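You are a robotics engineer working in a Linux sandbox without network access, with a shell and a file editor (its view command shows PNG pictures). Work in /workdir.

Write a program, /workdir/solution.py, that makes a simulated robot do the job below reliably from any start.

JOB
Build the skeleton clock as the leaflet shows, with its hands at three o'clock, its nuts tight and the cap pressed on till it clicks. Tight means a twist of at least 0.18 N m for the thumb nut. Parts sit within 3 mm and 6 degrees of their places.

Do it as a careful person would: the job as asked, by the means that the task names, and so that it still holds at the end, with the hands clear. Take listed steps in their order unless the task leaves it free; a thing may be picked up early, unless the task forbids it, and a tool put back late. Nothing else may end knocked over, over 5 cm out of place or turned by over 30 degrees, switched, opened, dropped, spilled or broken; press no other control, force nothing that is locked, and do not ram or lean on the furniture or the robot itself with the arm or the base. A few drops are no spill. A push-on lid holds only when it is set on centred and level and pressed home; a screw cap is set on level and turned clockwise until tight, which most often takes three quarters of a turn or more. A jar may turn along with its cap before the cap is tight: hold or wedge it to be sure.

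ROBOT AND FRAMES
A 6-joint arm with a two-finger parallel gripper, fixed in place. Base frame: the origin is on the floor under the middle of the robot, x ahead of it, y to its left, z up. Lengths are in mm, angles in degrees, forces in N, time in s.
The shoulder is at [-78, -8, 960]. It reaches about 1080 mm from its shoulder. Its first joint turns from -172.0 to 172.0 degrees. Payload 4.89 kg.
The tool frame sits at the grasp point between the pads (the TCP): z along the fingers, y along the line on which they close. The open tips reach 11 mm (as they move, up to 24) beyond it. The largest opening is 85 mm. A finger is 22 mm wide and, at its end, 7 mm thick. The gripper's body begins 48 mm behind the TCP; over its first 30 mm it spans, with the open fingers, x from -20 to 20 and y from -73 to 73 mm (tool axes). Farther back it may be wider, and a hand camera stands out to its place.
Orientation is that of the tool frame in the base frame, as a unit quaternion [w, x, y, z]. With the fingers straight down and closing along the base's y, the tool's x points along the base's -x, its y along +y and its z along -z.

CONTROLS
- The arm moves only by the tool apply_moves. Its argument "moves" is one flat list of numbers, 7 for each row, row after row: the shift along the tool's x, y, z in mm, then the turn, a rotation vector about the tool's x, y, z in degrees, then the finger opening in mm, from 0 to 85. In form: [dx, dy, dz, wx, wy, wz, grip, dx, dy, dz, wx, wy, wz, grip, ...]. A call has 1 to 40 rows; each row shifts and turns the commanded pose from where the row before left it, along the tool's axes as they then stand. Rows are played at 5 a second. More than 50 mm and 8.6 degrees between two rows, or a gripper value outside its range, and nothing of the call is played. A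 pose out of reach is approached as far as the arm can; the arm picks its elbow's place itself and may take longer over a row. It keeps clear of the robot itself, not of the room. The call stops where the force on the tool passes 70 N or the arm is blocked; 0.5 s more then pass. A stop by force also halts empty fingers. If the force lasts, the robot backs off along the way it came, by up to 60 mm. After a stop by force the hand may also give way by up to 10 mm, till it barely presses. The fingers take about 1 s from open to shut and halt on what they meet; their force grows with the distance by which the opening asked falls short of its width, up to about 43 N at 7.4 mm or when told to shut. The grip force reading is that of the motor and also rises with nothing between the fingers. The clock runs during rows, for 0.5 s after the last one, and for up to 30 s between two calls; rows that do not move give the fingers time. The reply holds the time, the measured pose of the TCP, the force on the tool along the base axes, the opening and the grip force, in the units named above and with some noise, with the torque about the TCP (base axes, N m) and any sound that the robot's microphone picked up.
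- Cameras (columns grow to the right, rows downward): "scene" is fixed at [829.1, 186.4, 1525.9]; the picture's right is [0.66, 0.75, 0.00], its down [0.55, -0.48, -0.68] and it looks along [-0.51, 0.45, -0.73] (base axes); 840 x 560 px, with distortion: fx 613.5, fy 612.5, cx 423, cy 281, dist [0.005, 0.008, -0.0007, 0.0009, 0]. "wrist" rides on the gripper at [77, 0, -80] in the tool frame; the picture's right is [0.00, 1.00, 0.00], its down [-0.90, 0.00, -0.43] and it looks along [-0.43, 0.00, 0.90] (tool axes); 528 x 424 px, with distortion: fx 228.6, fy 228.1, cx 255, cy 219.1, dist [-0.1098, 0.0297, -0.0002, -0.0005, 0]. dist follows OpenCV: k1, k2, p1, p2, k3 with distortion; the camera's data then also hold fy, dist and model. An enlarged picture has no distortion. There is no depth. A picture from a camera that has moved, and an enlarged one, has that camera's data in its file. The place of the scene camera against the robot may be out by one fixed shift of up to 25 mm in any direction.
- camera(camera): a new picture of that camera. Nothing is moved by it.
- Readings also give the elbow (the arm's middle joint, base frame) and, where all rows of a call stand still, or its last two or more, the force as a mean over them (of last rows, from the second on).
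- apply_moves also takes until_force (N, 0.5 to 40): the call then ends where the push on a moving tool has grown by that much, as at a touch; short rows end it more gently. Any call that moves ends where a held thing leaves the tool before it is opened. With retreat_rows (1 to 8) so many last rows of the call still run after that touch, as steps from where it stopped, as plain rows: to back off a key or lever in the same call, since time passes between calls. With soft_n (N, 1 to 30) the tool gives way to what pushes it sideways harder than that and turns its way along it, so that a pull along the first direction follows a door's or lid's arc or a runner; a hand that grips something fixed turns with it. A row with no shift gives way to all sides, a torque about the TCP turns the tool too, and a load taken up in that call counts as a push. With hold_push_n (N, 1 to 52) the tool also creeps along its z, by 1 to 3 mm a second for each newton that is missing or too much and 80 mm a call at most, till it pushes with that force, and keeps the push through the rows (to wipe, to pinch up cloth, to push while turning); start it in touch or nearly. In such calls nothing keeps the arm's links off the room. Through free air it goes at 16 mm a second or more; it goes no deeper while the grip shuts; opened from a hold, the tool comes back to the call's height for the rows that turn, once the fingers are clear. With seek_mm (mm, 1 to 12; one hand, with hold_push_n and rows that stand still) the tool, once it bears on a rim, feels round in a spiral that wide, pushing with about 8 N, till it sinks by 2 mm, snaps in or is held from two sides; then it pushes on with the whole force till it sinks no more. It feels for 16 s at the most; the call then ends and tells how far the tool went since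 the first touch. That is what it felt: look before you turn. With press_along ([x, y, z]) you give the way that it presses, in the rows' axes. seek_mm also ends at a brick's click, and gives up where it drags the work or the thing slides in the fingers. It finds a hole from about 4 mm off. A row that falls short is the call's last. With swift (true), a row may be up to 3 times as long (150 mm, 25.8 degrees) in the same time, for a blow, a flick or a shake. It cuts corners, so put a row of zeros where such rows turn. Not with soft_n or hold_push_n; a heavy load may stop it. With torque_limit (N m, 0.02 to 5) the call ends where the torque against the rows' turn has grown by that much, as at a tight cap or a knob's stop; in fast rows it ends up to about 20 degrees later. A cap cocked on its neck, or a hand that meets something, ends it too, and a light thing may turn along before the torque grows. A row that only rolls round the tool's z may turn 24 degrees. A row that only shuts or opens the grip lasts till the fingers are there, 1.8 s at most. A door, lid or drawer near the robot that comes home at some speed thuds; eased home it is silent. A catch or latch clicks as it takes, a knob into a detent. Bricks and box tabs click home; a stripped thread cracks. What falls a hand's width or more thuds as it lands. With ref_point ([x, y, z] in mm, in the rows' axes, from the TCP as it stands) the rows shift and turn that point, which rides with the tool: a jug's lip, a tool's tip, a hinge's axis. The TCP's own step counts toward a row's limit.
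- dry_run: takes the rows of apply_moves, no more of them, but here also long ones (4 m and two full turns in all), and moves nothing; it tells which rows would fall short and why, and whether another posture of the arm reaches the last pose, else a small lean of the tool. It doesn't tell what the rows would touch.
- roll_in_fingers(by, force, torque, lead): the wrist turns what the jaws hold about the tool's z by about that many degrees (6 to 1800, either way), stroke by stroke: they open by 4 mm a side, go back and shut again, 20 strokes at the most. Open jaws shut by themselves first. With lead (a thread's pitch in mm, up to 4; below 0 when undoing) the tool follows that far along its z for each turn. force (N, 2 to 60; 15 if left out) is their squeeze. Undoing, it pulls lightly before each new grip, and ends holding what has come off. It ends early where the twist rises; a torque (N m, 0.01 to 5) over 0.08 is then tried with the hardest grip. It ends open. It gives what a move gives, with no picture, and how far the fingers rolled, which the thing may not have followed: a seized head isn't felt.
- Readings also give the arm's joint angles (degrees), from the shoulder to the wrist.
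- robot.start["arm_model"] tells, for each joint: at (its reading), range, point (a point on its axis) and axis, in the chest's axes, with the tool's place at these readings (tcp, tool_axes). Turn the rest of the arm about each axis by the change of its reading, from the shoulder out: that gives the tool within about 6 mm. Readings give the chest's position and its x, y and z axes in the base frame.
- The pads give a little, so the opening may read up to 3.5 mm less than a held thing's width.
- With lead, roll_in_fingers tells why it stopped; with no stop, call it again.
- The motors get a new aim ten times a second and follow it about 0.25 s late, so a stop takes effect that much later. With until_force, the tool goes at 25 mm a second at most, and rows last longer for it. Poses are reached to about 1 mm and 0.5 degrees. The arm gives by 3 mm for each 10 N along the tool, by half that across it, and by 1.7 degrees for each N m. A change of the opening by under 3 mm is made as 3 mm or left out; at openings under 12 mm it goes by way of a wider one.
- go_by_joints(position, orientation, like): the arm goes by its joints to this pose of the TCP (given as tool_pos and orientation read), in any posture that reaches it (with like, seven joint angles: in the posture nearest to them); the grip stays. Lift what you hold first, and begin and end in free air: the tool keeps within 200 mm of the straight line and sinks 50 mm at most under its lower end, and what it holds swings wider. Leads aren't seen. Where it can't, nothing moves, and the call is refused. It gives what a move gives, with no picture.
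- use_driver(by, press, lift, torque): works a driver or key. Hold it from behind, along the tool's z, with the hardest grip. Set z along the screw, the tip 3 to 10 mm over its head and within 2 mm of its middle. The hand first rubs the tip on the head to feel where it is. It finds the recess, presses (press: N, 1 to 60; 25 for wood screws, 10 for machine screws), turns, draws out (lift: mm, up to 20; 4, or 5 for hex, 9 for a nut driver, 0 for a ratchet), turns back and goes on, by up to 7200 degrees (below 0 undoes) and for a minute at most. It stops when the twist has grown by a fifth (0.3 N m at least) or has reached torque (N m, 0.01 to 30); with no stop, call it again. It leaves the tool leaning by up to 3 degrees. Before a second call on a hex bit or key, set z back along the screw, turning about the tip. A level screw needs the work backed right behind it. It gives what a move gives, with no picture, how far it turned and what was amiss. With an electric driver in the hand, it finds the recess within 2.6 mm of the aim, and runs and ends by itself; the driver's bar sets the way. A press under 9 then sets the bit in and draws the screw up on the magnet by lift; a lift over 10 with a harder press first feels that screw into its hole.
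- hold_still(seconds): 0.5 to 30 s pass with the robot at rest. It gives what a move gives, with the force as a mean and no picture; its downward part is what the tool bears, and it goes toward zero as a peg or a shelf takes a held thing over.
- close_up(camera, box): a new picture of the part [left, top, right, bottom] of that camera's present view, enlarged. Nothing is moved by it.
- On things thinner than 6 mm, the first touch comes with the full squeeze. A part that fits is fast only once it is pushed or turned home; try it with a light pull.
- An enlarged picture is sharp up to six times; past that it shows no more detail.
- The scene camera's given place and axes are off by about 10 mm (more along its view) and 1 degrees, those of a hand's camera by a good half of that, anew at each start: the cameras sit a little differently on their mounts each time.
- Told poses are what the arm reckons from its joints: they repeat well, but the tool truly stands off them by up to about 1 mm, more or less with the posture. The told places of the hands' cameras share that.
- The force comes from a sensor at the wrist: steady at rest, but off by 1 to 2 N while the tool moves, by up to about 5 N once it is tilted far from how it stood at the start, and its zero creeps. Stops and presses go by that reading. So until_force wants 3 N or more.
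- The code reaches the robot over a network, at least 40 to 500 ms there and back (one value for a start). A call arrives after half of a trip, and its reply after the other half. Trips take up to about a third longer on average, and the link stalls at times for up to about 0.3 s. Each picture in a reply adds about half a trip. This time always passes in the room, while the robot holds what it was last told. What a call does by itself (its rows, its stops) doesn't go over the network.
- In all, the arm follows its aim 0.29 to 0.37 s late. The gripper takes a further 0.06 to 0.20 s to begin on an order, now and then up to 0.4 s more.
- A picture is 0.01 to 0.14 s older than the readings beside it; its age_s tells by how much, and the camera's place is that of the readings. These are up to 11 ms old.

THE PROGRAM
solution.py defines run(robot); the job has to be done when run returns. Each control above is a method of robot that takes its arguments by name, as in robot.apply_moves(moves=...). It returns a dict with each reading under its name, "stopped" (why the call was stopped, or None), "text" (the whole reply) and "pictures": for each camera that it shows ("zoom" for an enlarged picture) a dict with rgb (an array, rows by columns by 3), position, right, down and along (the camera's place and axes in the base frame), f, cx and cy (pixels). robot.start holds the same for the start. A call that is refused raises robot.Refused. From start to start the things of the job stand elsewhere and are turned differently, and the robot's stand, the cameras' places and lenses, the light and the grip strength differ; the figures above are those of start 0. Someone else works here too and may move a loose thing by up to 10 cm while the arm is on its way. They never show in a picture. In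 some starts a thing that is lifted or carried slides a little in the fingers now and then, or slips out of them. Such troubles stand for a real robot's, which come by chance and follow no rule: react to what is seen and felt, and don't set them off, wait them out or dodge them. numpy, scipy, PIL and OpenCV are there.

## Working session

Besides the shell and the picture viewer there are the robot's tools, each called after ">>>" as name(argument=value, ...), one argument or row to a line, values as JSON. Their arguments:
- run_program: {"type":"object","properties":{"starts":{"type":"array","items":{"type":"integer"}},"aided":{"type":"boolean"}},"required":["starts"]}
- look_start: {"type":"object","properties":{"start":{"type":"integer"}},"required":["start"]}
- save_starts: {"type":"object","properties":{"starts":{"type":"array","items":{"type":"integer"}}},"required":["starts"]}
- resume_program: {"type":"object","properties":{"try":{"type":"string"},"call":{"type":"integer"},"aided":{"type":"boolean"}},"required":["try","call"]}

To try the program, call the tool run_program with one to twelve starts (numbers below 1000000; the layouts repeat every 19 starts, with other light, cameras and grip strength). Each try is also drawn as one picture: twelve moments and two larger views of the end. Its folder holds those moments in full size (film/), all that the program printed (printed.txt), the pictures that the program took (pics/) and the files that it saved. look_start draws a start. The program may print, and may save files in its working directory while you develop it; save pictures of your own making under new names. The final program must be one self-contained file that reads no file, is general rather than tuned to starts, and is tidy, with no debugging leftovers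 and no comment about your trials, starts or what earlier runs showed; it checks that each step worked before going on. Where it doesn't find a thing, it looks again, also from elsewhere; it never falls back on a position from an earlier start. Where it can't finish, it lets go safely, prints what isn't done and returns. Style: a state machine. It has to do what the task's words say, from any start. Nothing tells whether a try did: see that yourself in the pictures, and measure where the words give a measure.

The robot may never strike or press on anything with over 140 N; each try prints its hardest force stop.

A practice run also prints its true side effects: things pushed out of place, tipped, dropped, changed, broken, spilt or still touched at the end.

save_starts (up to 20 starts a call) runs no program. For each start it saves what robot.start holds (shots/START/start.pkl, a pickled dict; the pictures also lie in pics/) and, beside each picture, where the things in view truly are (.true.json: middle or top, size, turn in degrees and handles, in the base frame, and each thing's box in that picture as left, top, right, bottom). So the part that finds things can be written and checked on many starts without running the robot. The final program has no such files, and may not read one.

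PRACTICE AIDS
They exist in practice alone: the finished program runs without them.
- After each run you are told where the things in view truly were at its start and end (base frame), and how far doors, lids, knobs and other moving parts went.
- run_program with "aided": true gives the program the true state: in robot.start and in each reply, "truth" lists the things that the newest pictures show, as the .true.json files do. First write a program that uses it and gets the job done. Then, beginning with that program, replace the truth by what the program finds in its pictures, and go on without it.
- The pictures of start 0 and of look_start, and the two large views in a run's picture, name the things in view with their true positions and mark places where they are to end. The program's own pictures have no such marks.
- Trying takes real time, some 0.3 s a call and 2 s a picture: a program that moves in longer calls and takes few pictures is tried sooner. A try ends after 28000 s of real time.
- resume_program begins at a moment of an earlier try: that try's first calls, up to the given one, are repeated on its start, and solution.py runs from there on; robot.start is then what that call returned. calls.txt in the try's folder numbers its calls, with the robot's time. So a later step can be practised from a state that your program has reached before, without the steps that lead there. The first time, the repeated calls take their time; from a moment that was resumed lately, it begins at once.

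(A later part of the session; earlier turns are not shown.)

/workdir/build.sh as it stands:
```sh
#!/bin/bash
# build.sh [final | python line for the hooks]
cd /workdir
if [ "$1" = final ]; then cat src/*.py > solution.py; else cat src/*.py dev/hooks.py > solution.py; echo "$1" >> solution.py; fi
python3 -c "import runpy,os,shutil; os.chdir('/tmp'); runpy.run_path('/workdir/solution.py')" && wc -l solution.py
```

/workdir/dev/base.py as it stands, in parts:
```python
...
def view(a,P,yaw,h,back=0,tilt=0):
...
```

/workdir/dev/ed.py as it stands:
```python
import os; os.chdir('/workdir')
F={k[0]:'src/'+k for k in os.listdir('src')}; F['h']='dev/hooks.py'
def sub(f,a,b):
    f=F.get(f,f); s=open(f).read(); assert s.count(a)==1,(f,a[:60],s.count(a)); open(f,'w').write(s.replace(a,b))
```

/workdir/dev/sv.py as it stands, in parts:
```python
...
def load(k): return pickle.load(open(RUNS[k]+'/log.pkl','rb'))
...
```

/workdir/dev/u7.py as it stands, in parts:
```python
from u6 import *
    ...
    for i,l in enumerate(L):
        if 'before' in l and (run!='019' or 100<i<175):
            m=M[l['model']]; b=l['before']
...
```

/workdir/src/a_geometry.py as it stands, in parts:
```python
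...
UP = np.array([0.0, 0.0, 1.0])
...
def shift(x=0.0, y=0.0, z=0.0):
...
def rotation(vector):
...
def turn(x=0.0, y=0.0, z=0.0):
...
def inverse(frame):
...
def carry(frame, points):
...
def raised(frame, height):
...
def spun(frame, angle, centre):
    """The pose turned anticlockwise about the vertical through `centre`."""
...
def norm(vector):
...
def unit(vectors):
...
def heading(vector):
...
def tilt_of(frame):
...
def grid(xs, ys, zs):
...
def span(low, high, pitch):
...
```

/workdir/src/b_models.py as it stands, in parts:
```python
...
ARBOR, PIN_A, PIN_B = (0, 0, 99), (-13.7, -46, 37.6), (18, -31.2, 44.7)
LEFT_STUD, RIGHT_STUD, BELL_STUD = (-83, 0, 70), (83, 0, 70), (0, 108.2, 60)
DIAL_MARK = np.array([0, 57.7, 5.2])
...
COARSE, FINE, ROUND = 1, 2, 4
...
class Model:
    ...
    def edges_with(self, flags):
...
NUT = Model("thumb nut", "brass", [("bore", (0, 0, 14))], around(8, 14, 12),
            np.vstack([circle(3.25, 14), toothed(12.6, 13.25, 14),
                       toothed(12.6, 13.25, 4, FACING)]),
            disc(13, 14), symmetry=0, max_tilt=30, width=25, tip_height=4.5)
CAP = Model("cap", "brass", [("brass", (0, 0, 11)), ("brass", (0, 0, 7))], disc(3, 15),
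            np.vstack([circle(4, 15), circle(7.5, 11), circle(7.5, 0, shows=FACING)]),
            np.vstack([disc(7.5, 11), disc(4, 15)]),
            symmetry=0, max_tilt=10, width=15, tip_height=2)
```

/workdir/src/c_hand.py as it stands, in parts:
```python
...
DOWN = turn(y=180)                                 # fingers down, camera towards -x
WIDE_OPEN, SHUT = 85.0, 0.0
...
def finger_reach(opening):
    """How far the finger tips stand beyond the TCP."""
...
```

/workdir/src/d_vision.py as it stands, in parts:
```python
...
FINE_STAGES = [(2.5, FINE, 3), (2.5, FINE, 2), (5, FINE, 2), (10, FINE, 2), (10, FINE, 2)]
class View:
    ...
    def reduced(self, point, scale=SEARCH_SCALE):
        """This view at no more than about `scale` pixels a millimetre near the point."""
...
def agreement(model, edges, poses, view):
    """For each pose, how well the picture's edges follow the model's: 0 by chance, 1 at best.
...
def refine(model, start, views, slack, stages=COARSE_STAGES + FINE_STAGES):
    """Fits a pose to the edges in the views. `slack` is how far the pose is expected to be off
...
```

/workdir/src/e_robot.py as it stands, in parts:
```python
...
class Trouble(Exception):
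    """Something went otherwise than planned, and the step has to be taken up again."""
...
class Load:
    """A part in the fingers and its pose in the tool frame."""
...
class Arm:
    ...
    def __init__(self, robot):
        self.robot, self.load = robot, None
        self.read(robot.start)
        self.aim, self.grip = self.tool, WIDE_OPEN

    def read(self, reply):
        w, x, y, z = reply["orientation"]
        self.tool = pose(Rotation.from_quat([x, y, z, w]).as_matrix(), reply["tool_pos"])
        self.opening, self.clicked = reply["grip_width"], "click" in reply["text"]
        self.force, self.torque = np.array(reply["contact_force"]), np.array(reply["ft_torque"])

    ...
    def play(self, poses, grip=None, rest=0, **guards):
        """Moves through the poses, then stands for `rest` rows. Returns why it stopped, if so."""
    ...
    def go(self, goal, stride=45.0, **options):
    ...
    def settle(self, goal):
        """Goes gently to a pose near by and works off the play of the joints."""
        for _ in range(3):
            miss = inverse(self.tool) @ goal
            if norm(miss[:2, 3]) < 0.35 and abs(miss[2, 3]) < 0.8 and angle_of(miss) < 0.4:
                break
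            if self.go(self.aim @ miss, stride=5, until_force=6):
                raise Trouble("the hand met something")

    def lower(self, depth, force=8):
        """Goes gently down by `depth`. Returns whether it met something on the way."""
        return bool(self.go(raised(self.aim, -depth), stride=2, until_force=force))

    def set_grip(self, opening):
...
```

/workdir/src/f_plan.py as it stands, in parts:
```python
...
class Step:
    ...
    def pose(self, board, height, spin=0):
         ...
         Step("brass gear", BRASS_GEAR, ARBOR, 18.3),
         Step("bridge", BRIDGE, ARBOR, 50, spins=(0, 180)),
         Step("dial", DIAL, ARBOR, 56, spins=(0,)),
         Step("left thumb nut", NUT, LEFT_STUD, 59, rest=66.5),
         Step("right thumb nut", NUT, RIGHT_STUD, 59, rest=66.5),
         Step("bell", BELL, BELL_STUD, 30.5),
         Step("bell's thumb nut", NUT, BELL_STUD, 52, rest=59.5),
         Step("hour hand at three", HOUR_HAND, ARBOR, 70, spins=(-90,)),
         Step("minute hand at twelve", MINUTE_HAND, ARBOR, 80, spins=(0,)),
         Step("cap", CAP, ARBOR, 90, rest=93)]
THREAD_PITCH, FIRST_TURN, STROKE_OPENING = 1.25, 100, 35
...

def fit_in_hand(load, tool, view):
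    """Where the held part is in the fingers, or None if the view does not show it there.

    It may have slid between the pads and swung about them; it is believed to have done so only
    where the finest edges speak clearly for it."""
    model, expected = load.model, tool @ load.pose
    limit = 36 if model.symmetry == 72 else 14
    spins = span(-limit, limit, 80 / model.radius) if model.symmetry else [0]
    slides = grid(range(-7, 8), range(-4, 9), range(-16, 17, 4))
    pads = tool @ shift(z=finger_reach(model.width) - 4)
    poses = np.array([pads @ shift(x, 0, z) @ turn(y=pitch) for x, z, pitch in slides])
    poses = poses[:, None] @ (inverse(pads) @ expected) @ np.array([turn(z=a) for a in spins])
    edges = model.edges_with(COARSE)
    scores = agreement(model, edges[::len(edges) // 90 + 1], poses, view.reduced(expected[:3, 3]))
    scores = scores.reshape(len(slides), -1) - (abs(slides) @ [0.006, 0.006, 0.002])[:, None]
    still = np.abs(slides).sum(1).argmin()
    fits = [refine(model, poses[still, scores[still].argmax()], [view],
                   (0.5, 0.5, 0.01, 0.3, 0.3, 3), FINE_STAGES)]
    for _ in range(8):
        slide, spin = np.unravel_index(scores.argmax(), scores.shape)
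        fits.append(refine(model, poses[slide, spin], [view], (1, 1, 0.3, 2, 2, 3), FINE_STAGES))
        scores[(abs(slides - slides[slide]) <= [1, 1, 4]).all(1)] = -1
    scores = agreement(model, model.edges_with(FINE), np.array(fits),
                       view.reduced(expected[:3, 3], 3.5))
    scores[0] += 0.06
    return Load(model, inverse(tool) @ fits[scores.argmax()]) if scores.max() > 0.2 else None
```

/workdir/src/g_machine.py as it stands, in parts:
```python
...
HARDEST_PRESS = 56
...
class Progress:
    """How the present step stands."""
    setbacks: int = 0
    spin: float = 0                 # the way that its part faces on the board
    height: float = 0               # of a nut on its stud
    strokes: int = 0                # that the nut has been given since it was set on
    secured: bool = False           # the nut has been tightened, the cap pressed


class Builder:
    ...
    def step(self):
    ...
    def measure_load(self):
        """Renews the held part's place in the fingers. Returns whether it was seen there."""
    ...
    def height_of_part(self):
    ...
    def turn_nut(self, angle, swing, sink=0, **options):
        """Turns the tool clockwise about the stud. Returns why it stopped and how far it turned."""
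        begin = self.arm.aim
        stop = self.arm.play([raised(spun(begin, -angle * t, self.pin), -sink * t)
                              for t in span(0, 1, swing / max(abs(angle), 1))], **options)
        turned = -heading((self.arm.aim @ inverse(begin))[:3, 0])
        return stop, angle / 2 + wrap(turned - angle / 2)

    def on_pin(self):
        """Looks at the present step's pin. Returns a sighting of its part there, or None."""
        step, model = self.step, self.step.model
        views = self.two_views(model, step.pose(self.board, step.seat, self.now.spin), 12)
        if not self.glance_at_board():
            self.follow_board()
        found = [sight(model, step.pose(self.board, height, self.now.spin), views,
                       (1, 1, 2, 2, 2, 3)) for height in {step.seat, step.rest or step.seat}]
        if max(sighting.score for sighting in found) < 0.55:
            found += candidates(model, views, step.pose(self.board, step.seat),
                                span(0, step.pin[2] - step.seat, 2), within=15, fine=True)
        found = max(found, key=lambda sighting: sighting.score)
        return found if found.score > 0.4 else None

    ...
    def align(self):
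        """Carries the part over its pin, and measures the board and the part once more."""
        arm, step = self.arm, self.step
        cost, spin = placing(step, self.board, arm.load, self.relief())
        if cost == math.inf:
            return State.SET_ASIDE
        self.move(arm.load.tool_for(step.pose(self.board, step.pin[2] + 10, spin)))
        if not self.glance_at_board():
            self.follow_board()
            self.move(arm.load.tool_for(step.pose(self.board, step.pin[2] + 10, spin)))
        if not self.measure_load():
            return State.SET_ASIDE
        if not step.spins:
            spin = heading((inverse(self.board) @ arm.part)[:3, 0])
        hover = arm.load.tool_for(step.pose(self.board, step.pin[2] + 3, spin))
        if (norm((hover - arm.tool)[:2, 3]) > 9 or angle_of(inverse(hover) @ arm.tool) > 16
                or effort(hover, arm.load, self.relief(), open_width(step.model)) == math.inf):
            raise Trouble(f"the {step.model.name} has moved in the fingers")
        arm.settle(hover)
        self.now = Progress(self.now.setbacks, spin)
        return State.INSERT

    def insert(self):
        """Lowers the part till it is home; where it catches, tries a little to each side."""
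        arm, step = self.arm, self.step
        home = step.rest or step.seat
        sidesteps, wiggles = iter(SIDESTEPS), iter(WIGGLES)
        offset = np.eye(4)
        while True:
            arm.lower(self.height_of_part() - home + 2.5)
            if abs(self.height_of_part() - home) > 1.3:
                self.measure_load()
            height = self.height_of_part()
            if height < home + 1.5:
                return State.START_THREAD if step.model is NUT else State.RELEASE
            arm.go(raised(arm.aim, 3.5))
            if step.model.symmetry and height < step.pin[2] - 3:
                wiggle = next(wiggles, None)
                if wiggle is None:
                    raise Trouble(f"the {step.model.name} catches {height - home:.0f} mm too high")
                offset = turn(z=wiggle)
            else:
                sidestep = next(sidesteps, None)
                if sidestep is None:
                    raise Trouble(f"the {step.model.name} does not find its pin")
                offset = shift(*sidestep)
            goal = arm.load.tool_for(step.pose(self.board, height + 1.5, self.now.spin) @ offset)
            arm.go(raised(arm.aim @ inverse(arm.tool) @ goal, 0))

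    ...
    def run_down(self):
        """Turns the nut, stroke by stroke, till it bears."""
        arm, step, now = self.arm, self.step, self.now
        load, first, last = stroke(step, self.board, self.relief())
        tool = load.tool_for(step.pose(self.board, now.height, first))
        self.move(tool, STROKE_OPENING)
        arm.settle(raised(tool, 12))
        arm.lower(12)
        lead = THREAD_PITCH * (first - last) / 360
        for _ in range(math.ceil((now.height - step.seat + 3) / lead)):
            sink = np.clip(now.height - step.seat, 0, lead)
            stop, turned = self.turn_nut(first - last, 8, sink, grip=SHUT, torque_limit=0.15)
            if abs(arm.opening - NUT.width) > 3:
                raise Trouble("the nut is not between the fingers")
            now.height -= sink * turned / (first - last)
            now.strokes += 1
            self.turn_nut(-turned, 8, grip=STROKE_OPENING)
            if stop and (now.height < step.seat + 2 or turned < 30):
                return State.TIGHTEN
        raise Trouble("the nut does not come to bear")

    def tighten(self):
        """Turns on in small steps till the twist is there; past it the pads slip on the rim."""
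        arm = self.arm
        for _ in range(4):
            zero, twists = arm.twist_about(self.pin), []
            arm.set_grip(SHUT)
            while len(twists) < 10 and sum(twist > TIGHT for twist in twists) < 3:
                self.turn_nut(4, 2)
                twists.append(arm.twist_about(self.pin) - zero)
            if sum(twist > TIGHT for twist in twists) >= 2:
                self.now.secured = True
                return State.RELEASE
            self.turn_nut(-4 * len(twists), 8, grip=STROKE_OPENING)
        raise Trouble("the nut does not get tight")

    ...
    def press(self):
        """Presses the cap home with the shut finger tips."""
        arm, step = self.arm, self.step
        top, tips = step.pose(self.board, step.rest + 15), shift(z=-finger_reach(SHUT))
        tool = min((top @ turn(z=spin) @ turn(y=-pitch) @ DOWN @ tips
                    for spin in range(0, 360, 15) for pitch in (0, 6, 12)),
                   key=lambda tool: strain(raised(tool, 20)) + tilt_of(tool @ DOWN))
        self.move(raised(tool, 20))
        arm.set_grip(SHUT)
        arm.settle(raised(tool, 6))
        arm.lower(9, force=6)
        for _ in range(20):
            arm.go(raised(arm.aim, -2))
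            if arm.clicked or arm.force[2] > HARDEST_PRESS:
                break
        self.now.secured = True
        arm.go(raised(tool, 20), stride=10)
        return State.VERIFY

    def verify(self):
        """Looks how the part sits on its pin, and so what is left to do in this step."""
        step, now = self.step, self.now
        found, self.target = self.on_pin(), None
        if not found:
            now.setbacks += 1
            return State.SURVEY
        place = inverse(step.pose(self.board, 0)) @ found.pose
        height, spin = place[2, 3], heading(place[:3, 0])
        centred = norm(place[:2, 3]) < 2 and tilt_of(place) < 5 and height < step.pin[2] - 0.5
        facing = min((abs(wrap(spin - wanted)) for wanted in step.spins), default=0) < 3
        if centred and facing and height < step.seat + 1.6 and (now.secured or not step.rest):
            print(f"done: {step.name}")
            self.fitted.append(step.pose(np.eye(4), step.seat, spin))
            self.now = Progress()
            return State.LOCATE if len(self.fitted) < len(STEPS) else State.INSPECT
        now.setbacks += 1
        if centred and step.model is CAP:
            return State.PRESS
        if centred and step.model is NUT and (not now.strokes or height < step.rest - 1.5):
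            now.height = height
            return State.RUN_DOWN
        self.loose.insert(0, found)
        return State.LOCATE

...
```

View /tmp/a.png

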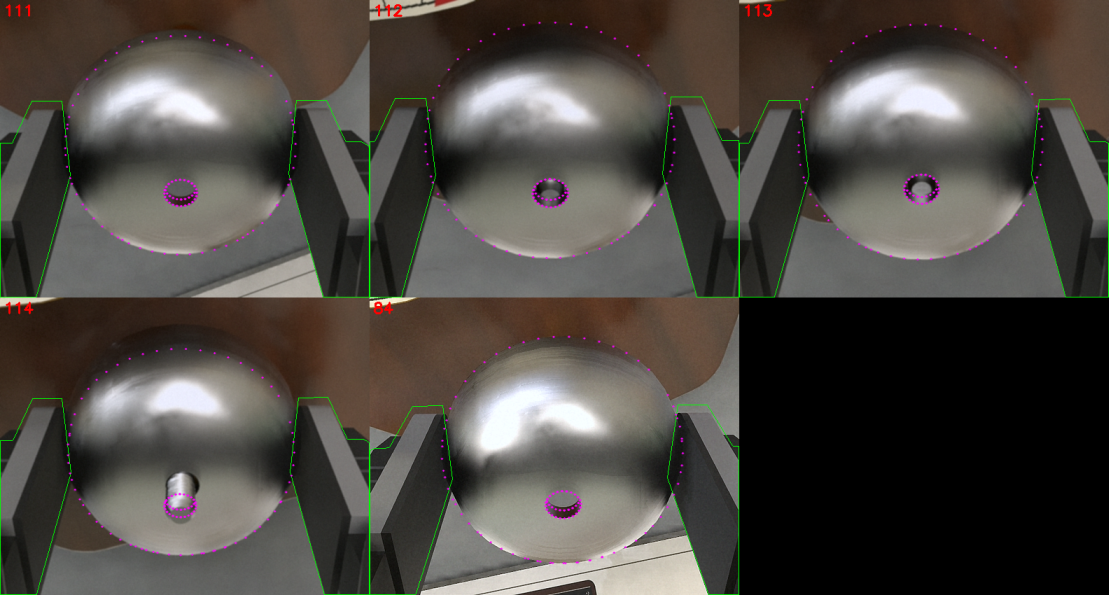

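```bash
cd /workdir/dev; python3 - <<'E'
from ed import *
sub('f','''    scores[0] += 0.06
    return Load(model, inverse(tool) @ fits[scores.argmax()]) if scores.max() > 0.2 else None
''','''    doubt = [0] + [0.04 + 0.02 * norm((fit - expected)[:3, 3]) for fit in fits[1:]]
    likeliest = (scores - doubt).argmax()
    return Load(model, inverse(tool) @ fits[likeliest]) if scores[likeliest] > 0.2 else None
''')
s=open(F['f']).read()
for a,b in (("18.3)","18.5)"),("ARBOR, 50,","ARBOR, 50.5,"),("ARBOR, 56,","ARBOR, 56.5,"),("59, rest=66.5","59.5, rest=66"),("52, rest=59.5","52, rest=58"),("ARBOR, 70,","ARBOR, 70.5,"),("ARBOR, 80,","ARBOR, 80.5,"),("90, rest=93","91.5, rest=92.5")):
    assert a in s,a; s=s.replace(a,b)
open(F['f'],'w').write(s)
sub('b',"(0, 108.2, 60)","(0, 108, 62)")
sub('e','''        self.opening, self.clicked = reply["grip_width"], "click" in reply["text"]
''','''        self.opening = reply["grip_width"]
        self.snapped |= any(sound in str(reply.get("heard")) for sound in ("snap", "click"))
''')
sub('e','''        self.robot, self.load = robot, None
''','''        self.robot, self.load, self.snapped = robot, None, False
        self.slack = np.zeros(3)                # by which the tool last fell short of its aim
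''')
sub('e','''                raise Trouble("the hand met something")
''','''                raise Trouble("the hand met something")
        self.slack = (self.aim - self.tool)[:3, 3]
''')
sub('e','''        return bool(self.go(raised(self.aim, -depth), stride=2, until_force=force))
''','''        before = self.force[2]
        stop = self.go(raised(self.aim, -depth), stride=2, until_force=force)
        return bool(stop) or self.force[2] > before + 2.5
''')
sub('g','''        begin = self.arm.aim
        stop = self.arm.play([raised(spun(begin, -angle * t, self.pin), -sink * t)
                              for t in span(0, 1, swing / max(abs(angle), 1))], **options)
        turned = -heading((self.arm.aim @ inverse(begin))[:3, 0])
''','''        arm, begin = self.arm, self.arm.aim
        if tilt_of(arm.tool @ DOWN) < 1.5 and norm((arm.tool[:3, 3] - self.pin)[:2]) < 0.8:
            poses = [begin @ turn(z=angle * t) for t in span(0, 1, swing / max(abs(angle), 1))]
        else:
            poses = [spun(begin, -angle * t, self.pin + arm.slack)
                     for t in span(0, 1, min(swing, 8) / max(abs(angle), 1))]
        stop = arm.play(poses + [raised(poses[-1], -sink)] * bool(sink), **options)
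        turned = -heading((arm.aim @ inverse(begin))[:3, 0])
''')
sub('g','''        """Turns the tool clockwise about the stud. Returns why it stopped and how far it turned."""''',
'''        """Turns the tool clockwise about the stud, by `swing` a row at most, and then sinks.

        Returns why it stopped and how far it turned."""''')
sub('g','''            sink = np.clip(now.height - step.seat, 0, lead)
            stop, turned = self.turn_nut(first - last, 8, sink, grip=SHUT, torque_limit=0.15)
            if abs(arm.opening - NUT.width) > 3:
                raise Trouble("the nut is not between the fingers")
            now.height -= sink * turned / (first - last)
            now.strokes += 1
            self.turn_nut(-turned, 8, grip=STROKE_OPENING)
''','''            stop, turned = self.turn_nut(first - last, 16, grip=SHUT, torque_limit=0.15)
            if abs(arm.opening - NUT.width) > 3:
                raise Trouble("the nut is not between the fingers")
            sink = np.clip(THREAD_PITCH * turned / 360, 0, max(now.height - step.seat, 0))
            now.height, now.tries = now.height - sink, now.tries + 1
            self.turn_nut(-turned, 22, sink, grip=STROKE_OPENING)
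''')
sub('g','''    strokes: int = 0                # that the nut has been given since it was set on
''','''    tries: int = 0                  # strokes or presses since the part was set on
''')
sub('g',"(not now.strokes or","(not now.tries or")
sub('g','''            if arm.clicked or arm.force[2] > HARDEST_PRESS:
                break
        self.now.secured = True
''','''            if arm.snapped or arm.force[2] > HARDEST_PRESS:
                break
        self.now.tries += 1
''')
sub('g','''        if centred and facing and height < step.seat + 1.6 and (now.secured or not step.rest):
''','''        secured = self.arm.snapped if step.model is CAP else now.tight or step.model is not NUT
        if centred and facing and secured and height < step.seat + 2.4:
''')
sub('g',"    secured: bool = False           # the nut has been tightened, the cap pressed\n","    tight: bool = False\n")
sub('g',"self.now.secured = True\n                return","self.now.tight = True\n                return")
sub('g',"        if centred and step.model is CAP:\n","        if centred and step.model is CAP and now.tries < 2:\n")
sub('g',"        self.now = Progress(self.now.setbacks, spin)\n","        self.now, arm.snapped = Progress(self.now.setbacks, spin), False\n")
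sub('g',"tilt_of(place) < 5 and","tilt_of(place) < 6 and")
sub('g',"(1, 1, 2, 2, 2, 3)) for height","(1, 1, 1, 0.3, 0.3, 3)) for height")
sub('g','''        if max(sighting.score for sighting in found) < 0.55:
''','''        least = 0.42 if model is NUT else 0.3       # a bare stud on the dial's bar is like a nut
        if max(sighting.score for sighting in found) < least + 0.1:
''')
sub('g',"return found if found.score > 0.4 else None","return found if found.score > least else None")
sub('g','''        offset = np.eye(4)
        while True:
            arm.lower(self.height_of_part() - home + 2.5)
            if abs(self.height_of_part() - home) > 1.3:
                self.measure_load()
            height = self.height_of_part()
            if height < home + 1.5:
''','''        while True:
            if not arm.lower(self.height_of_part() - home + 2.5):
                arm.lower(3, force=5)
            if self.height_of_part() > home + 1.5:
                self.measure_load()
            height = self.height_of_part()
            if height <= home + 1.5:
''')
sub('g',"arm.go(raised(arm.aim @ inverse(arm.tool) @ goal, 0))","arm.go(arm.aim @ inverse(arm.tool) @ goal)")
E
OMP_NUM_THREADS=1 python3 u7.py 020_start7 019 | grep "bell\|^019"; cd ..; ./build.sh
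```

```text
rt7 111 bell [0.68 0.23 0.84] [-0.  -1.7 -0. ] 0.48 | old [-1.52  0.19  2.12] 0.37 0.1s
rt7 112 bell [0.77 0.23 0.66] [ 0.1 -2.3 -0. ] 0.44 | old [-2.71  0.24  3.87] 0.44 0.1s
rt7 113 bell [0.52 0.14 0.66] [ 0.6 -5.8  0. ] 0.47 | old [-2.78  0.22  3.7 ] 0.46 0.1s
rt7 114 bell [-6.29  0.03  5.48] [-0.5  2.4 -0. ] 0.46 | old [-4.96  0.21  3.97] 0.38 0.1s
019 108 thumb [1.29 1.38 2.16] [-0.4  0.4 -0. ] 0.37 | old [1.29 1.37 2.16] 0.37 0.1s
019 128 thumb [-0.05  1.26 -0.01] [ 0.  -0.4  0. ] 0.41 | old [-1.43  1.19  1.24] 0.43 0.1s
019 132 thumb [0.01 0.02 0.  ] [-0.  -0.1 -0. ] 0.43 | old [0.01 0.02 0.  ] 0.43 0.1s
019 136 thumb [-0.01  0.   -0.  ] [ 0. -0. -0.] 0.44 | old [-0.01  0.   -0.  ] 0.44 0.1s
019 140 thumb [ 0.04 -0.03  0.  ] [-0. -0.  0.] 0.43 | old [ 0.04 -0.03  0.  ] 0.43 0.1s
019 141 thumb [-0.02 -0.   -0.  ] [-0.  -0.1  0. ] 0.45 | old [-0.02 -0.   -0.  ] 0.45 0.1s
019 148 thumb [0.24 1.26 0.01] [ 0.  -0.1  0. ] 0.41 | old [ 0.04  1.48 -0.09] 0.41 0.1s
019 152 thumb [ 1.19 -0.04  1.92] [0.1 1.7 0. ] 0.39 | old [-1.27 -0.13  4.26] 0.41 0.1s
019 156 thumb [ 0.   -0.02  0.  ] [ 0. -0.  0.] 0.40 | old [ 0.   -0.02  0.  ] 0.40 0.1s
019 160 thumb [-0.01  0.04 -0.  ] [-0. -0. -0.] 0.40 | old [-0.01  0.03 -0.  ] 0.40 0.1s
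019 161 thumb [-0.03 -0.   -0.  ] [ 0. -0. -0.] 0.46 | old [-0.03 -0.   -0.  ] 0.46 0.1s
019 168 thumb [1.32 1.09 0.  ] [0.1 0.  0. ] 0.32 | old [-1.36  1.26  3.16] 0.42 0.1s
019 172 thumb [-0.01  0.   -0.  ] [ 0. -0. -0.] 0.43 | old [-0.01  0.   -0.  ] 0.43 0.1s
1879 solution.py
```

```bash
cd /workdir/dev; python3 - <<'E'
from ed import *
s=open(F['f']).read(); i=s.index('def fit_in_hand(')
s=s[:i]+'''def fit_in_hand(load, tool, view):
    """Where the held part is in the fingers, or None if the view does not show it there.

    One view tells little about distance. So the part is taken to have stayed put, or to have
    sagged under its weight, unless the finest edges speak clearly for a shift to the side."""
    model, expected = load.model, tool @ load.pose
    limit = 36 if model.symmetry == 72 else 14
    spins = span(-limit, limit, 80 / model.radius) if model.symmetry else [0]
    side, pads = unit(np.cross(tool[:3, 1], UP)), carry(tool, (0, 0, finger_reach(model.width) - 4))
    slides = grid(range(-7, 8), range(-4, 10), range(-16, 17, 4))
    poses = np.array([pose(rotation(swing * tool[:3, 1]), pads + aside * side - sag * UP)
                      for aside, sag, swing in slides]) @ shift(*-pads) @ expected
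    poses = poses[:, None] @ np.array([turn(z=a) for a in spins])
    edges = model.edges_with(COARSE)
    scores = agreement(model, edges[::len(edges) // 90 + 1], poses, view.reduced(pads))
    scores = scores.reshape(len(slides), -1) - (abs(slides) @ [0.02, 0.004, 0.002])[:, None]
    still = np.abs(slides).sum(1).argmin()
    starts = [(poses[still, scores[still].argmax()], (0.5, 0.5, 0.01, 0.3, 0.3, 3))]
    for _ in range(8):
        slide, spin = np.unravel_index(scores.argmax(), scores.shape)
        starts.append((poses[slide, spin], (0.05, 0.05, 2, 2, 2, 3)))
        scores[(abs(slides - slides[slide]) <= [0, 1, 4]).all(1)] = -1
    fits = np.array([refine(model, start, [view], slack, FINE_STAGES) for start, slack in starts])
    moves = carry(inverse(expected), pads) @ fits[:, :3, :3].transpose(0, 2, 1)
    moves += fits[:, :3, 3] - pads
    doubt = 0.08 * np.maximum(abs(moves @ side) - 0.5, 0) + 0.01 * abs(moves[:, 2])
    doubt[1:] += 0.03
    scores = agreement(model, model.edges_with(FINE), fits, view.reduced(pads, 3.5))
    likeliest = (scores - doubt).argmax()
    return Load(model, inverse(tool) @ fits[likeliest]) if scores[likeliest] > 0.2 else None
'''
open(F['f'],'w').write(s)
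E
sed -i 's/100<i<175/100<i<225/' u7.py; OMP_NUM_THREADS=1 python3 u7.py 020_start7 020_start1 019 | awk '{a=$0; gsub(/[][]/," ",a); split(a,f," "); if (f[3]=="bell" || f[4]*f[4]+f[6]*f[6]>0.3 || f[12]*f[12]+f[13]*f[13]+f[15]*f[15]>1.5 || /None/) print}'
```

```text
rt7 60 bridg [1.01 0.26 0.14] [ 0.1  0.2 -0.4] 0.72 | old [1.05 0.27 0.14] 0.72 0.3s
rt7 111 bell [0.35 0.2  1.2 ] [-0.3 -1.8  0. ] 0.48 | old [-1.52  0.19  2.12] 0.37 0.1s
rt7 112 bell [-0.81  0.13  2.13] [-0.1 -3.  -0. ] 0.40 | old [-2.71  0.24  3.87] 0.44 0.1s
rt7 113 bell [0.29 0.12 0.91] [-0.1 -5.9 -0. ] 0.42 | old [-2.78  0.22  3.7 ] 0.46 0.1s
rt7 114 bell [-0.9   0.73 -0.18] [-1.9  6.9  0.1] 0.29 | old [-4.96  0.21  3.97] 0.38 0.1s
rt7 122 thumb [-0.56  0.23  0.08] [ 0.  -0.5  0. ] 0.45 | old [-0.56  0.23  0.08] 0.45 0.1s
rt1 84 bell [-0.45  0.24  0.31] [-0.3 -1.8 -0. ] 0.45 | old [-0.    0.33 -0.  ] 0.46 0.1s
019 108 thumb [-0.8   1.4   4.34] [-2.2 -0.6  0. ] 0.35 | old [1.29 1.37 2.16] 0.37 0.1s
019 128 thumb [-0.05  1.26 -0.01] [ 0.  -0.4  0. ] 0.41 | old [-1.43  1.19  1.24] 0.43 0.1s
019 152 thumb [0.72 0.48 1.83] [-0.3  0.6 -0.1] 0.32 | old [-1.27 -0.13  4.26] 0.41 0.1s
019 168 thumb [1.32 1.09 0.  ] [0.1 0.  0. ] 0.32 | old [-1.36  1.26  3.16] 0.42 0.1s
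019 176 thumb [0.72 0.21 3.6 ] [ 1.5  3.  -0.1] 0.35 | old [0.01 0.05 4.01] 0.43 0.1s
019 196 thumb [ 0.37 -0.08  2.49] [2.1 0.8 0. ] 0.36 | old [-1.31 -0.16  4.06] 0.41 0.1s
019 208 thumb [-0.61  1.35  0.01] [-0. -0. -0.] 0.34 | old [-1.73  1.16  0.1 ] 0.39 0.1s
019 221 thumb [0.53 0.13 1.23] [-0.8  1.2 -0.1] 0.46 | old [ 1.11 -0.16  0.1 ] 0.39 0.1s
```

```bash
cd /workdir && ls && cat build.sh && wc -l src/* && cat src/a_geometry* src/b_models*
```

```text
build.sh
dev
pics
runs
shots
solution.py
src
start0
#!/bin/bash
# build.sh [final | python line for the hooks]
cd /workdir
if [ "$1" = final ]; then cat src/*.py > solution.py; else cat src/*.py dev/hooks.py > solution.py; echo "$1" >> solution.py; fi
python3 -c "import runpy,os,shutil; os.chdir('/tmp'); runpy.run_path('/workdir/solution.py')" && wc -l solution.py
  125 src/a_geometry.py
  182 src/b_models.py
   91 src/c_hand.py
  381 src/d_vision.py
  213 src/e_robot.py
  311 src/f_plan.py
  505 src/g_machine.py
 1808 total
"""Builds the skeleton clock of the leaflet and sets its hands to three o'clock.

Parts are found with the wrist camera by fitting edge models to its pictures, measured again
in the fingers, fed onto their pins under a force guard and checked before the next step.
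Lengths are in mm and angles in degrees; a pose is a 4 x 4 matrix in the base frame.
"""
import itertools
import math
from contextlib import suppress
from dataclasses import dataclass
from enum import Enum, auto
from functools import cache, cached_property

import cv2
import numpy as np
from scipy.ndimage import maximum_filter1d
from scipy.optimize import least_squares
from scipy.spatial import ConvexHull
from scipy.spatial.transform import Rotation

# --------------------------------------------------------------------------- geometry

UP = np.array([0.0, 0.0, 1.0])


def pose(rotation=np.eye(3), position=(0, 0, 0)):
    out = np.eye(4)
    out[:3, :3], out[:3, 3] = rotation, position
    return out


def shift(x=0.0, y=0.0, z=0.0):
    return pose(position=(x, y, z))


def rotation(vector):
    return Rotation.from_rotvec(np.asarray(vector, float), degrees=True).as_matrix()


def turn(x=0.0, y=0.0, z=0.0):
    return pose(rotation((x, y, z)))


def rotation_vector(matrix):
    return Rotation.from_matrix(matrix[:3, :3]).as_rotvec(degrees=True)


def angle_of(frame):
    return norm(rotation_vector(frame))


def inverse(frame):
    return pose(frame[:3, :3].T, -frame[:3, :3].T @ frame[:3, 3])


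def carry(frame, points):
    return np.asarray(points, float) @ frame[:3, :3].T + frame[:3, 3]


def nudged(frame, step):
    """The pose after a shift step[:3] and a turn step[3:6] along its own axes."""
    return frame @ pose(rotation(step[3:6]), step[:3])


def raised(frame, height):
    return shift(z=height) @ frame


def spun(frame, angle, centre):
    """The pose turned anticlockwise about the vertical through `centre`."""
    return shift(*centre) @ turn(z=angle) @ shift(*-centre) @ frame


def between(start, goal, stride=45.0, swing=8.0):
    """Poses that lead straight from start to goal in steps of at most `stride` and `swing`."""
    way = inverse(start) @ goal
    step = np.r_[way[:3, 3], rotation_vector(way)]
    count = max(1, math.ceil(max(norm(step[:3]) / stride, norm(step[3:]) / swing)))
    return [nudged(start, step * (i + 1) / count) for i in range(count)]


def norm(vector):
    return float(np.linalg.norm(vector))


def unit(vectors):
    return vectors / np.maximum(np.linalg.norm(vectors, axis=-1, keepdims=True), 1e-9)


def wrap(angle, period=360.0):
    return (angle + period / 2) % period - period / 2


def heading(vector):
    return math.degrees(math.atan2(vector[1], vector[0]))


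def angle_between(a, b):
    return math.degrees(math.acos(np.clip(unit(a) @ unit(b), -1, 1)))


def tilt_of(frame):
    return angle_between(frame[:3, 2], UP)


def aligned(frame, own, wanted, pivot):
    """The pose turned about one of its points so that direction `own` becomes `wanted`."""
    swing = pose(rotation(unit(np.cross(own, wanted)) * angle_between(own, wanted)))
    centre = carry(frame, pivot)
    return shift(*centre) @ swing @ shift(*-centre) @ frame


def around(radius, height=0.0, count=24, centre=(0, 0)):
    angles = (np.arange(count) + 0.5) * 2 * np.pi / count
    return np.stack([centre[0] + radius * np.cos(angles), centre[1] + radius * np.sin(angles),
                     np.full(count, float(height))], axis=1)


def grid(xs, ys, zs):
    return np.array(list(itertools.product(xs, ys, zs)), float)


def span(low, high, pitch):
    return np.linspace(low, high, max(2, math.ceil((high - low) / pitch) + 1))


# --------------------------------------------------------------------------- the clock's parts
# A part's frame has its origin at the foot of its bore and z up the bore. The board's origin
# lies on the table under the centre arbor, with x towards three o'clock and y towards twelve.

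SCREWS = np.array([[85, 38, 20.5], [-85, 38, 20.5], [-85, -78, 20.5], [85, -78, 20.5]])
BOARD_OUTLINE = [(-100, -98.5), (100, -98.5), (100, 73), (45, 145.5), (-45, 145.5), (-100, 73)]
PLATE_OUTLINE = [(-93.1, -87.6), (93.1, -87.6), (93.1, 47.6), (-93.1, 47.6)]
ARBOR, PIN_A, PIN_B = (0, 0, 99), (-13.7, -46, 37.6), (18, -31.2, 44.7)
LEFT_STUD, RIGHT_STUD, BELL_STUD = (-83, 0, 70), (83, 0, 70), (0, 108, 62)
DIAL_MARK = np.array([0, 57.7, 5.2])

# An edge sample is a row: point, tangent, surface normal, the range of (normal . direction to
# the camera) in which it shows, and its flags.
POINT, TANGENT, NORMAL, SHOWS, FLAGS = slice(0, 3), slice(3, 6), slice(6, 9), slice(9, 11), 11
COARSE, FINE, ROUND = 1, 2, 4
ALWAYS, FACING, AVERTED, GRAZING = (-2, 2), (0.1, 2), (-2, -0.2), (-0.1, 0.1)


def samples(points, tangents, normals, shows, flags):
    return np.hstack([points, tangents, normals, np.tile([*shows, flags], (len(points), 1))])


def circle(radius, height, centre=(0, 0), shows=ALWAYS, flags=COARSE | FINE, slope=0.0):
    count = int(10 + 8 * math.sqrt(radius))
    outward = around(1, 0, count)
    normals = outward * math.cos(slope) + UP * math.sin(slope)
    flags |= ROUND if centre == (0, 0) else 0
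    return samples(around(radius, height, count, centre), np.cross(UP, outward), normals,
                   shows, flags)


def toothed(root, crest, height, shows=ALWAYS):
    return np.vstack([circle((root + crest) / 2, height, shows=shows, flags=COARSE),
                      circle(root, height, shows=shows, flags=FINE),
                      circle(crest, height, shows=shows, flags=FINE)])


def outline(corners, height, pitch, shows=ALWAYS):
    """Edge samples along a polygon whose corners run anticlockwise."""
    corners = np.array([[x, y, height] for x, y in corners], float)
    rows = []
    for a, b in zip(corners, np.roll(corners, -1, axis=0)):
        count = round(norm(b - a) / pitch)
        tangents = np.tile(unit(b - a), (count, 1))
        points = a + np.outer((np.arange(count) + 0.5) / max(count, 1), b - a)
        rows.append(samples(points, tangents, np.cross(tangents, UP), shows, COARSE | FINE))
    return np.vstack(rows)


def rectangle(half_x, half_y):
    return [(-half_x, -half_y), (half_x, -half_y), (half_x, half_y), (-half_x, half_y)]


def disc(radius, height, centre=(0, 0), inner=0.0):
    """Points that cover a top face."""
    rings = [around(r, height, int(3 * r) + 1, centre) for r in span(inner, radius, 2)]
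    return np.vstack(rings)


def slab(corners, height):
    corners = np.array(corners, np.float32)
    low, high = corners.min(0), corners.max(0)
    points = grid(span(low[0], high[0], 2), span(low[1], high[1], 2), [height])
    inside = [cv2.pointPolygonTest(corners, (x, y), True) > -1 for x, y, _ in points]
    return points[inside]


@dataclass(eq=False)
class Model:
    """What one kind of part looks like and how it is held."""
    name: str
    colour: str                   # colour class of `face`
    anchors: list                 # (kind of spot in a picture, the point that it marks)
    face: np.ndarray              # points of the top face
    edges: np.ndarray
    tops: np.ndarray              # points that cover it as seen from above
    symmetry: float               # it looks the same after this turn; 0 if round
    hub: tuple = (0, 0)           # radius and top of a boss that hides edges below it
    max_tilt: float = 0           # how far it may lean where it lies
    width: float = 0              # between the pads
    tip_height: float = 0         # of the finger tips above the part's foot

    @cached_property
    def radius(self):
        return float(np.linalg.norm(self.tops[:, :2], axis=1).max())

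    @cached_property
    def top(self):
        return np.array([0.0, 0.0, self.anchors[0][1][2]])

    @cached_property
    def body(self):
        """Points that enclose it: its top faces and their shadow at its foot."""
        some = self.tops[::len(self.tops) // 400 + 1]
        return np.vstack([some, some * [1, 1, 0]])

    def edges_with(self, flags):
        return self.edges[self.edges[:, FLAGS].astype(int) & flags == flags]


def gear(colour, height, root):
    wheel, crest = height - 12, root + 1.75
    holes = [circle(5.35, wheel, tuple(c[:2])) for c in around(16.5, count=5)]
    return Model(f"{colour} gear", colour, [("bore", (0, 0, height))],
                 np.vstack([around(5.5, height, 8), around(23, wheel, 16)]),
                 np.vstack([circle(3.2, height), toothed(root, crest, wheel), *holes,
                            toothed(root, crest, wheel - 4, FACING)]),
                 np.vstack([disc(crest, wheel), disc(8.75, height)]),
                 symmetry=72, hub=(8.75, height), max_tilt=45, width=16, tip_height=wheel + 1.5)


def hand(name, half_outline):
    corners = half_outline + [(-x, y) for x, y in reversed(half_outline)]
    edges = np.vstack([circle(3.2, 10), circle(8, 10), circle(8, 0, shows=FACING),
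                       outline(corners, 1.2, 2.5)])
    edges = edges[(edges[:, FLAGS] >= ROUND) | (edges[:, 1] > 8.5)]
    return Model(name, "blued", [("bore", (0, 0, 10)), ("hub", (0, 0, 6))], around(5.6, 10, 12),
                 edges, np.vstack([disc(8, 10), slab(corners, 1.5)]),
                 symmetry=360, hub=(8, 10), max_tilt=20, width=16, tip_height=2.5)


def bell():
    power, dome = 2.7, []
    for arc in np.radians(np.arange(3, 75, 7)):
        r, z = math.cos(arc) ** (2 / power), math.sin(arc) ** (2 / power)
        slope = math.atan2(28 * z ** (power - 1), 21 * r ** (power - 1))
        dome.append(circle(28.1 * r, 21 * z, shows=GRAZING, slope=slope))
    hole = [circle(3.5, 21), circle(3.5, 18.8, shows=AVERTED)]
    return Model("bell", "steel", [("bore", (0, 0, 21))], around(16, 17, 16),
                 np.vstack([*hole, *hole, circle(28, 0, shows=FACING), *dome]),
                 np.vstack([disc(28, 12), disc(20, 21)]),
                 symmetry=0, max_tilt=20, width=56, tip_height=0.2)


def bridge():
    holes = [circle(3.4, 6, (x, 0)) for x in (0, -83, 83)]
    corners = rectangle(96, 13)
    return Model("bridge", "steel", [("bore", (0, 0, 6)), ("bore", (83, 0, 6))],
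                 grid((-65, -40, -15, 15, 40, 65), (-7, 7), [6]),
                 np.vstack([*holes, outline(corners, 6, 5), outline(corners, 0, 10, FACING)]),
                 slab(corners, 6), symmetry=180, max_tilt=20, width=26, tip_height=-3)


def dial():
    bar = outline(rectangle(95, 11), 3, 4)
    reach = np.linalg.norm(bar[:, :2], axis=1)
    bar = bar[(reach > 64) | ((reach > 14) & (reach < 37))]
    edges = [circle(3.2, 14), circle(10, 14), circle(39, 5.2), circle(62, 5.2), bar,
             circle(3.4, 3, (-83, 0)), circle(3.4, 3, (83, 0))]
    return Model("dial", "white", [("bore", (0, 0, 14))], around(55, 5.2, 36),
                 np.vstack(edges),
                 np.vstack([disc(62, 5.2, inner=39), disc(10, 14), slab(rectangle(95, 11), 3)]),
                 symmetry=180, hub=(10, 14), max_tilt=30, width=20, tip_height=4)


def board():
    pins = [disc(3, z, (x, y))
            for x, y, z in (ARBOR, PIN_A, PIN_B, LEFT_STUD, RIGHT_STUD, BELL_STUD)]
    posts = [disc(8, 50, (x, y)) for x, y, _ in (LEFT_STUD, RIGHT_STUD, BELL_STUD)]
    screws = [disc(3, z, (x, y)) for x, y, z in SCREWS]
    return Model("backboard", "black", [("screw", screw) for screw in SCREWS],
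                 grid((-70, 70), (-70, -45, 25), [18.3]),
                 np.vstack([outline(PLATE_OUTLINE, 18.3, 8), outline(BOARD_OUTLINE, 16, 8)]),
                 np.vstack([slab(BOARD_OUTLINE, 18.3), *pins, *posts, *screws]), symmetry=360)


BOARD, BRIDGE, DIAL, BELL = board(), bridge(), dial(), bell()
COPPER_GEAR = gear("copper", 16, 24.25)
STEEL_GEAR = gear("steel", 23, 25.25)
BRASS_GEAR = gear("brass", 30, 26.25)
HOUR_HAND = hand("hour hand", [(1.8, 7), (1.5, 22), (5.4, 27), (0.4, 38)])
MINUTE_HAND = hand("minute hand", [(2.1, 7), (1.4, 32), (3, 40), (0.4, 56)])
NUT = Model("thumb nut", "brass", [("bore", (0, 0, 14))], around(8, 14, 12),
            np.vstack([circle(3.25, 14), toothed(12.6, 13.25, 14),
                       toothed(12.6, 13.25, 4, FACING)]),
            disc(13, 14), symmetry=0, max_tilt=30, width=25, tip_height=4.5)
CAP = Model("cap", "brass", [("brass", (0, 0, 11)), ("brass", (0, 0, 7))], disc(3, 15),
            np.vstack([circle(4, 15), circle(7.5, 11), circle(7.5, 0, shows=FACING)]),
            np.vstack([disc(7.5, 11), disc(4, 15)]),
            symmetry=0, max_tilt=10, width=15, tip_height=2)
```

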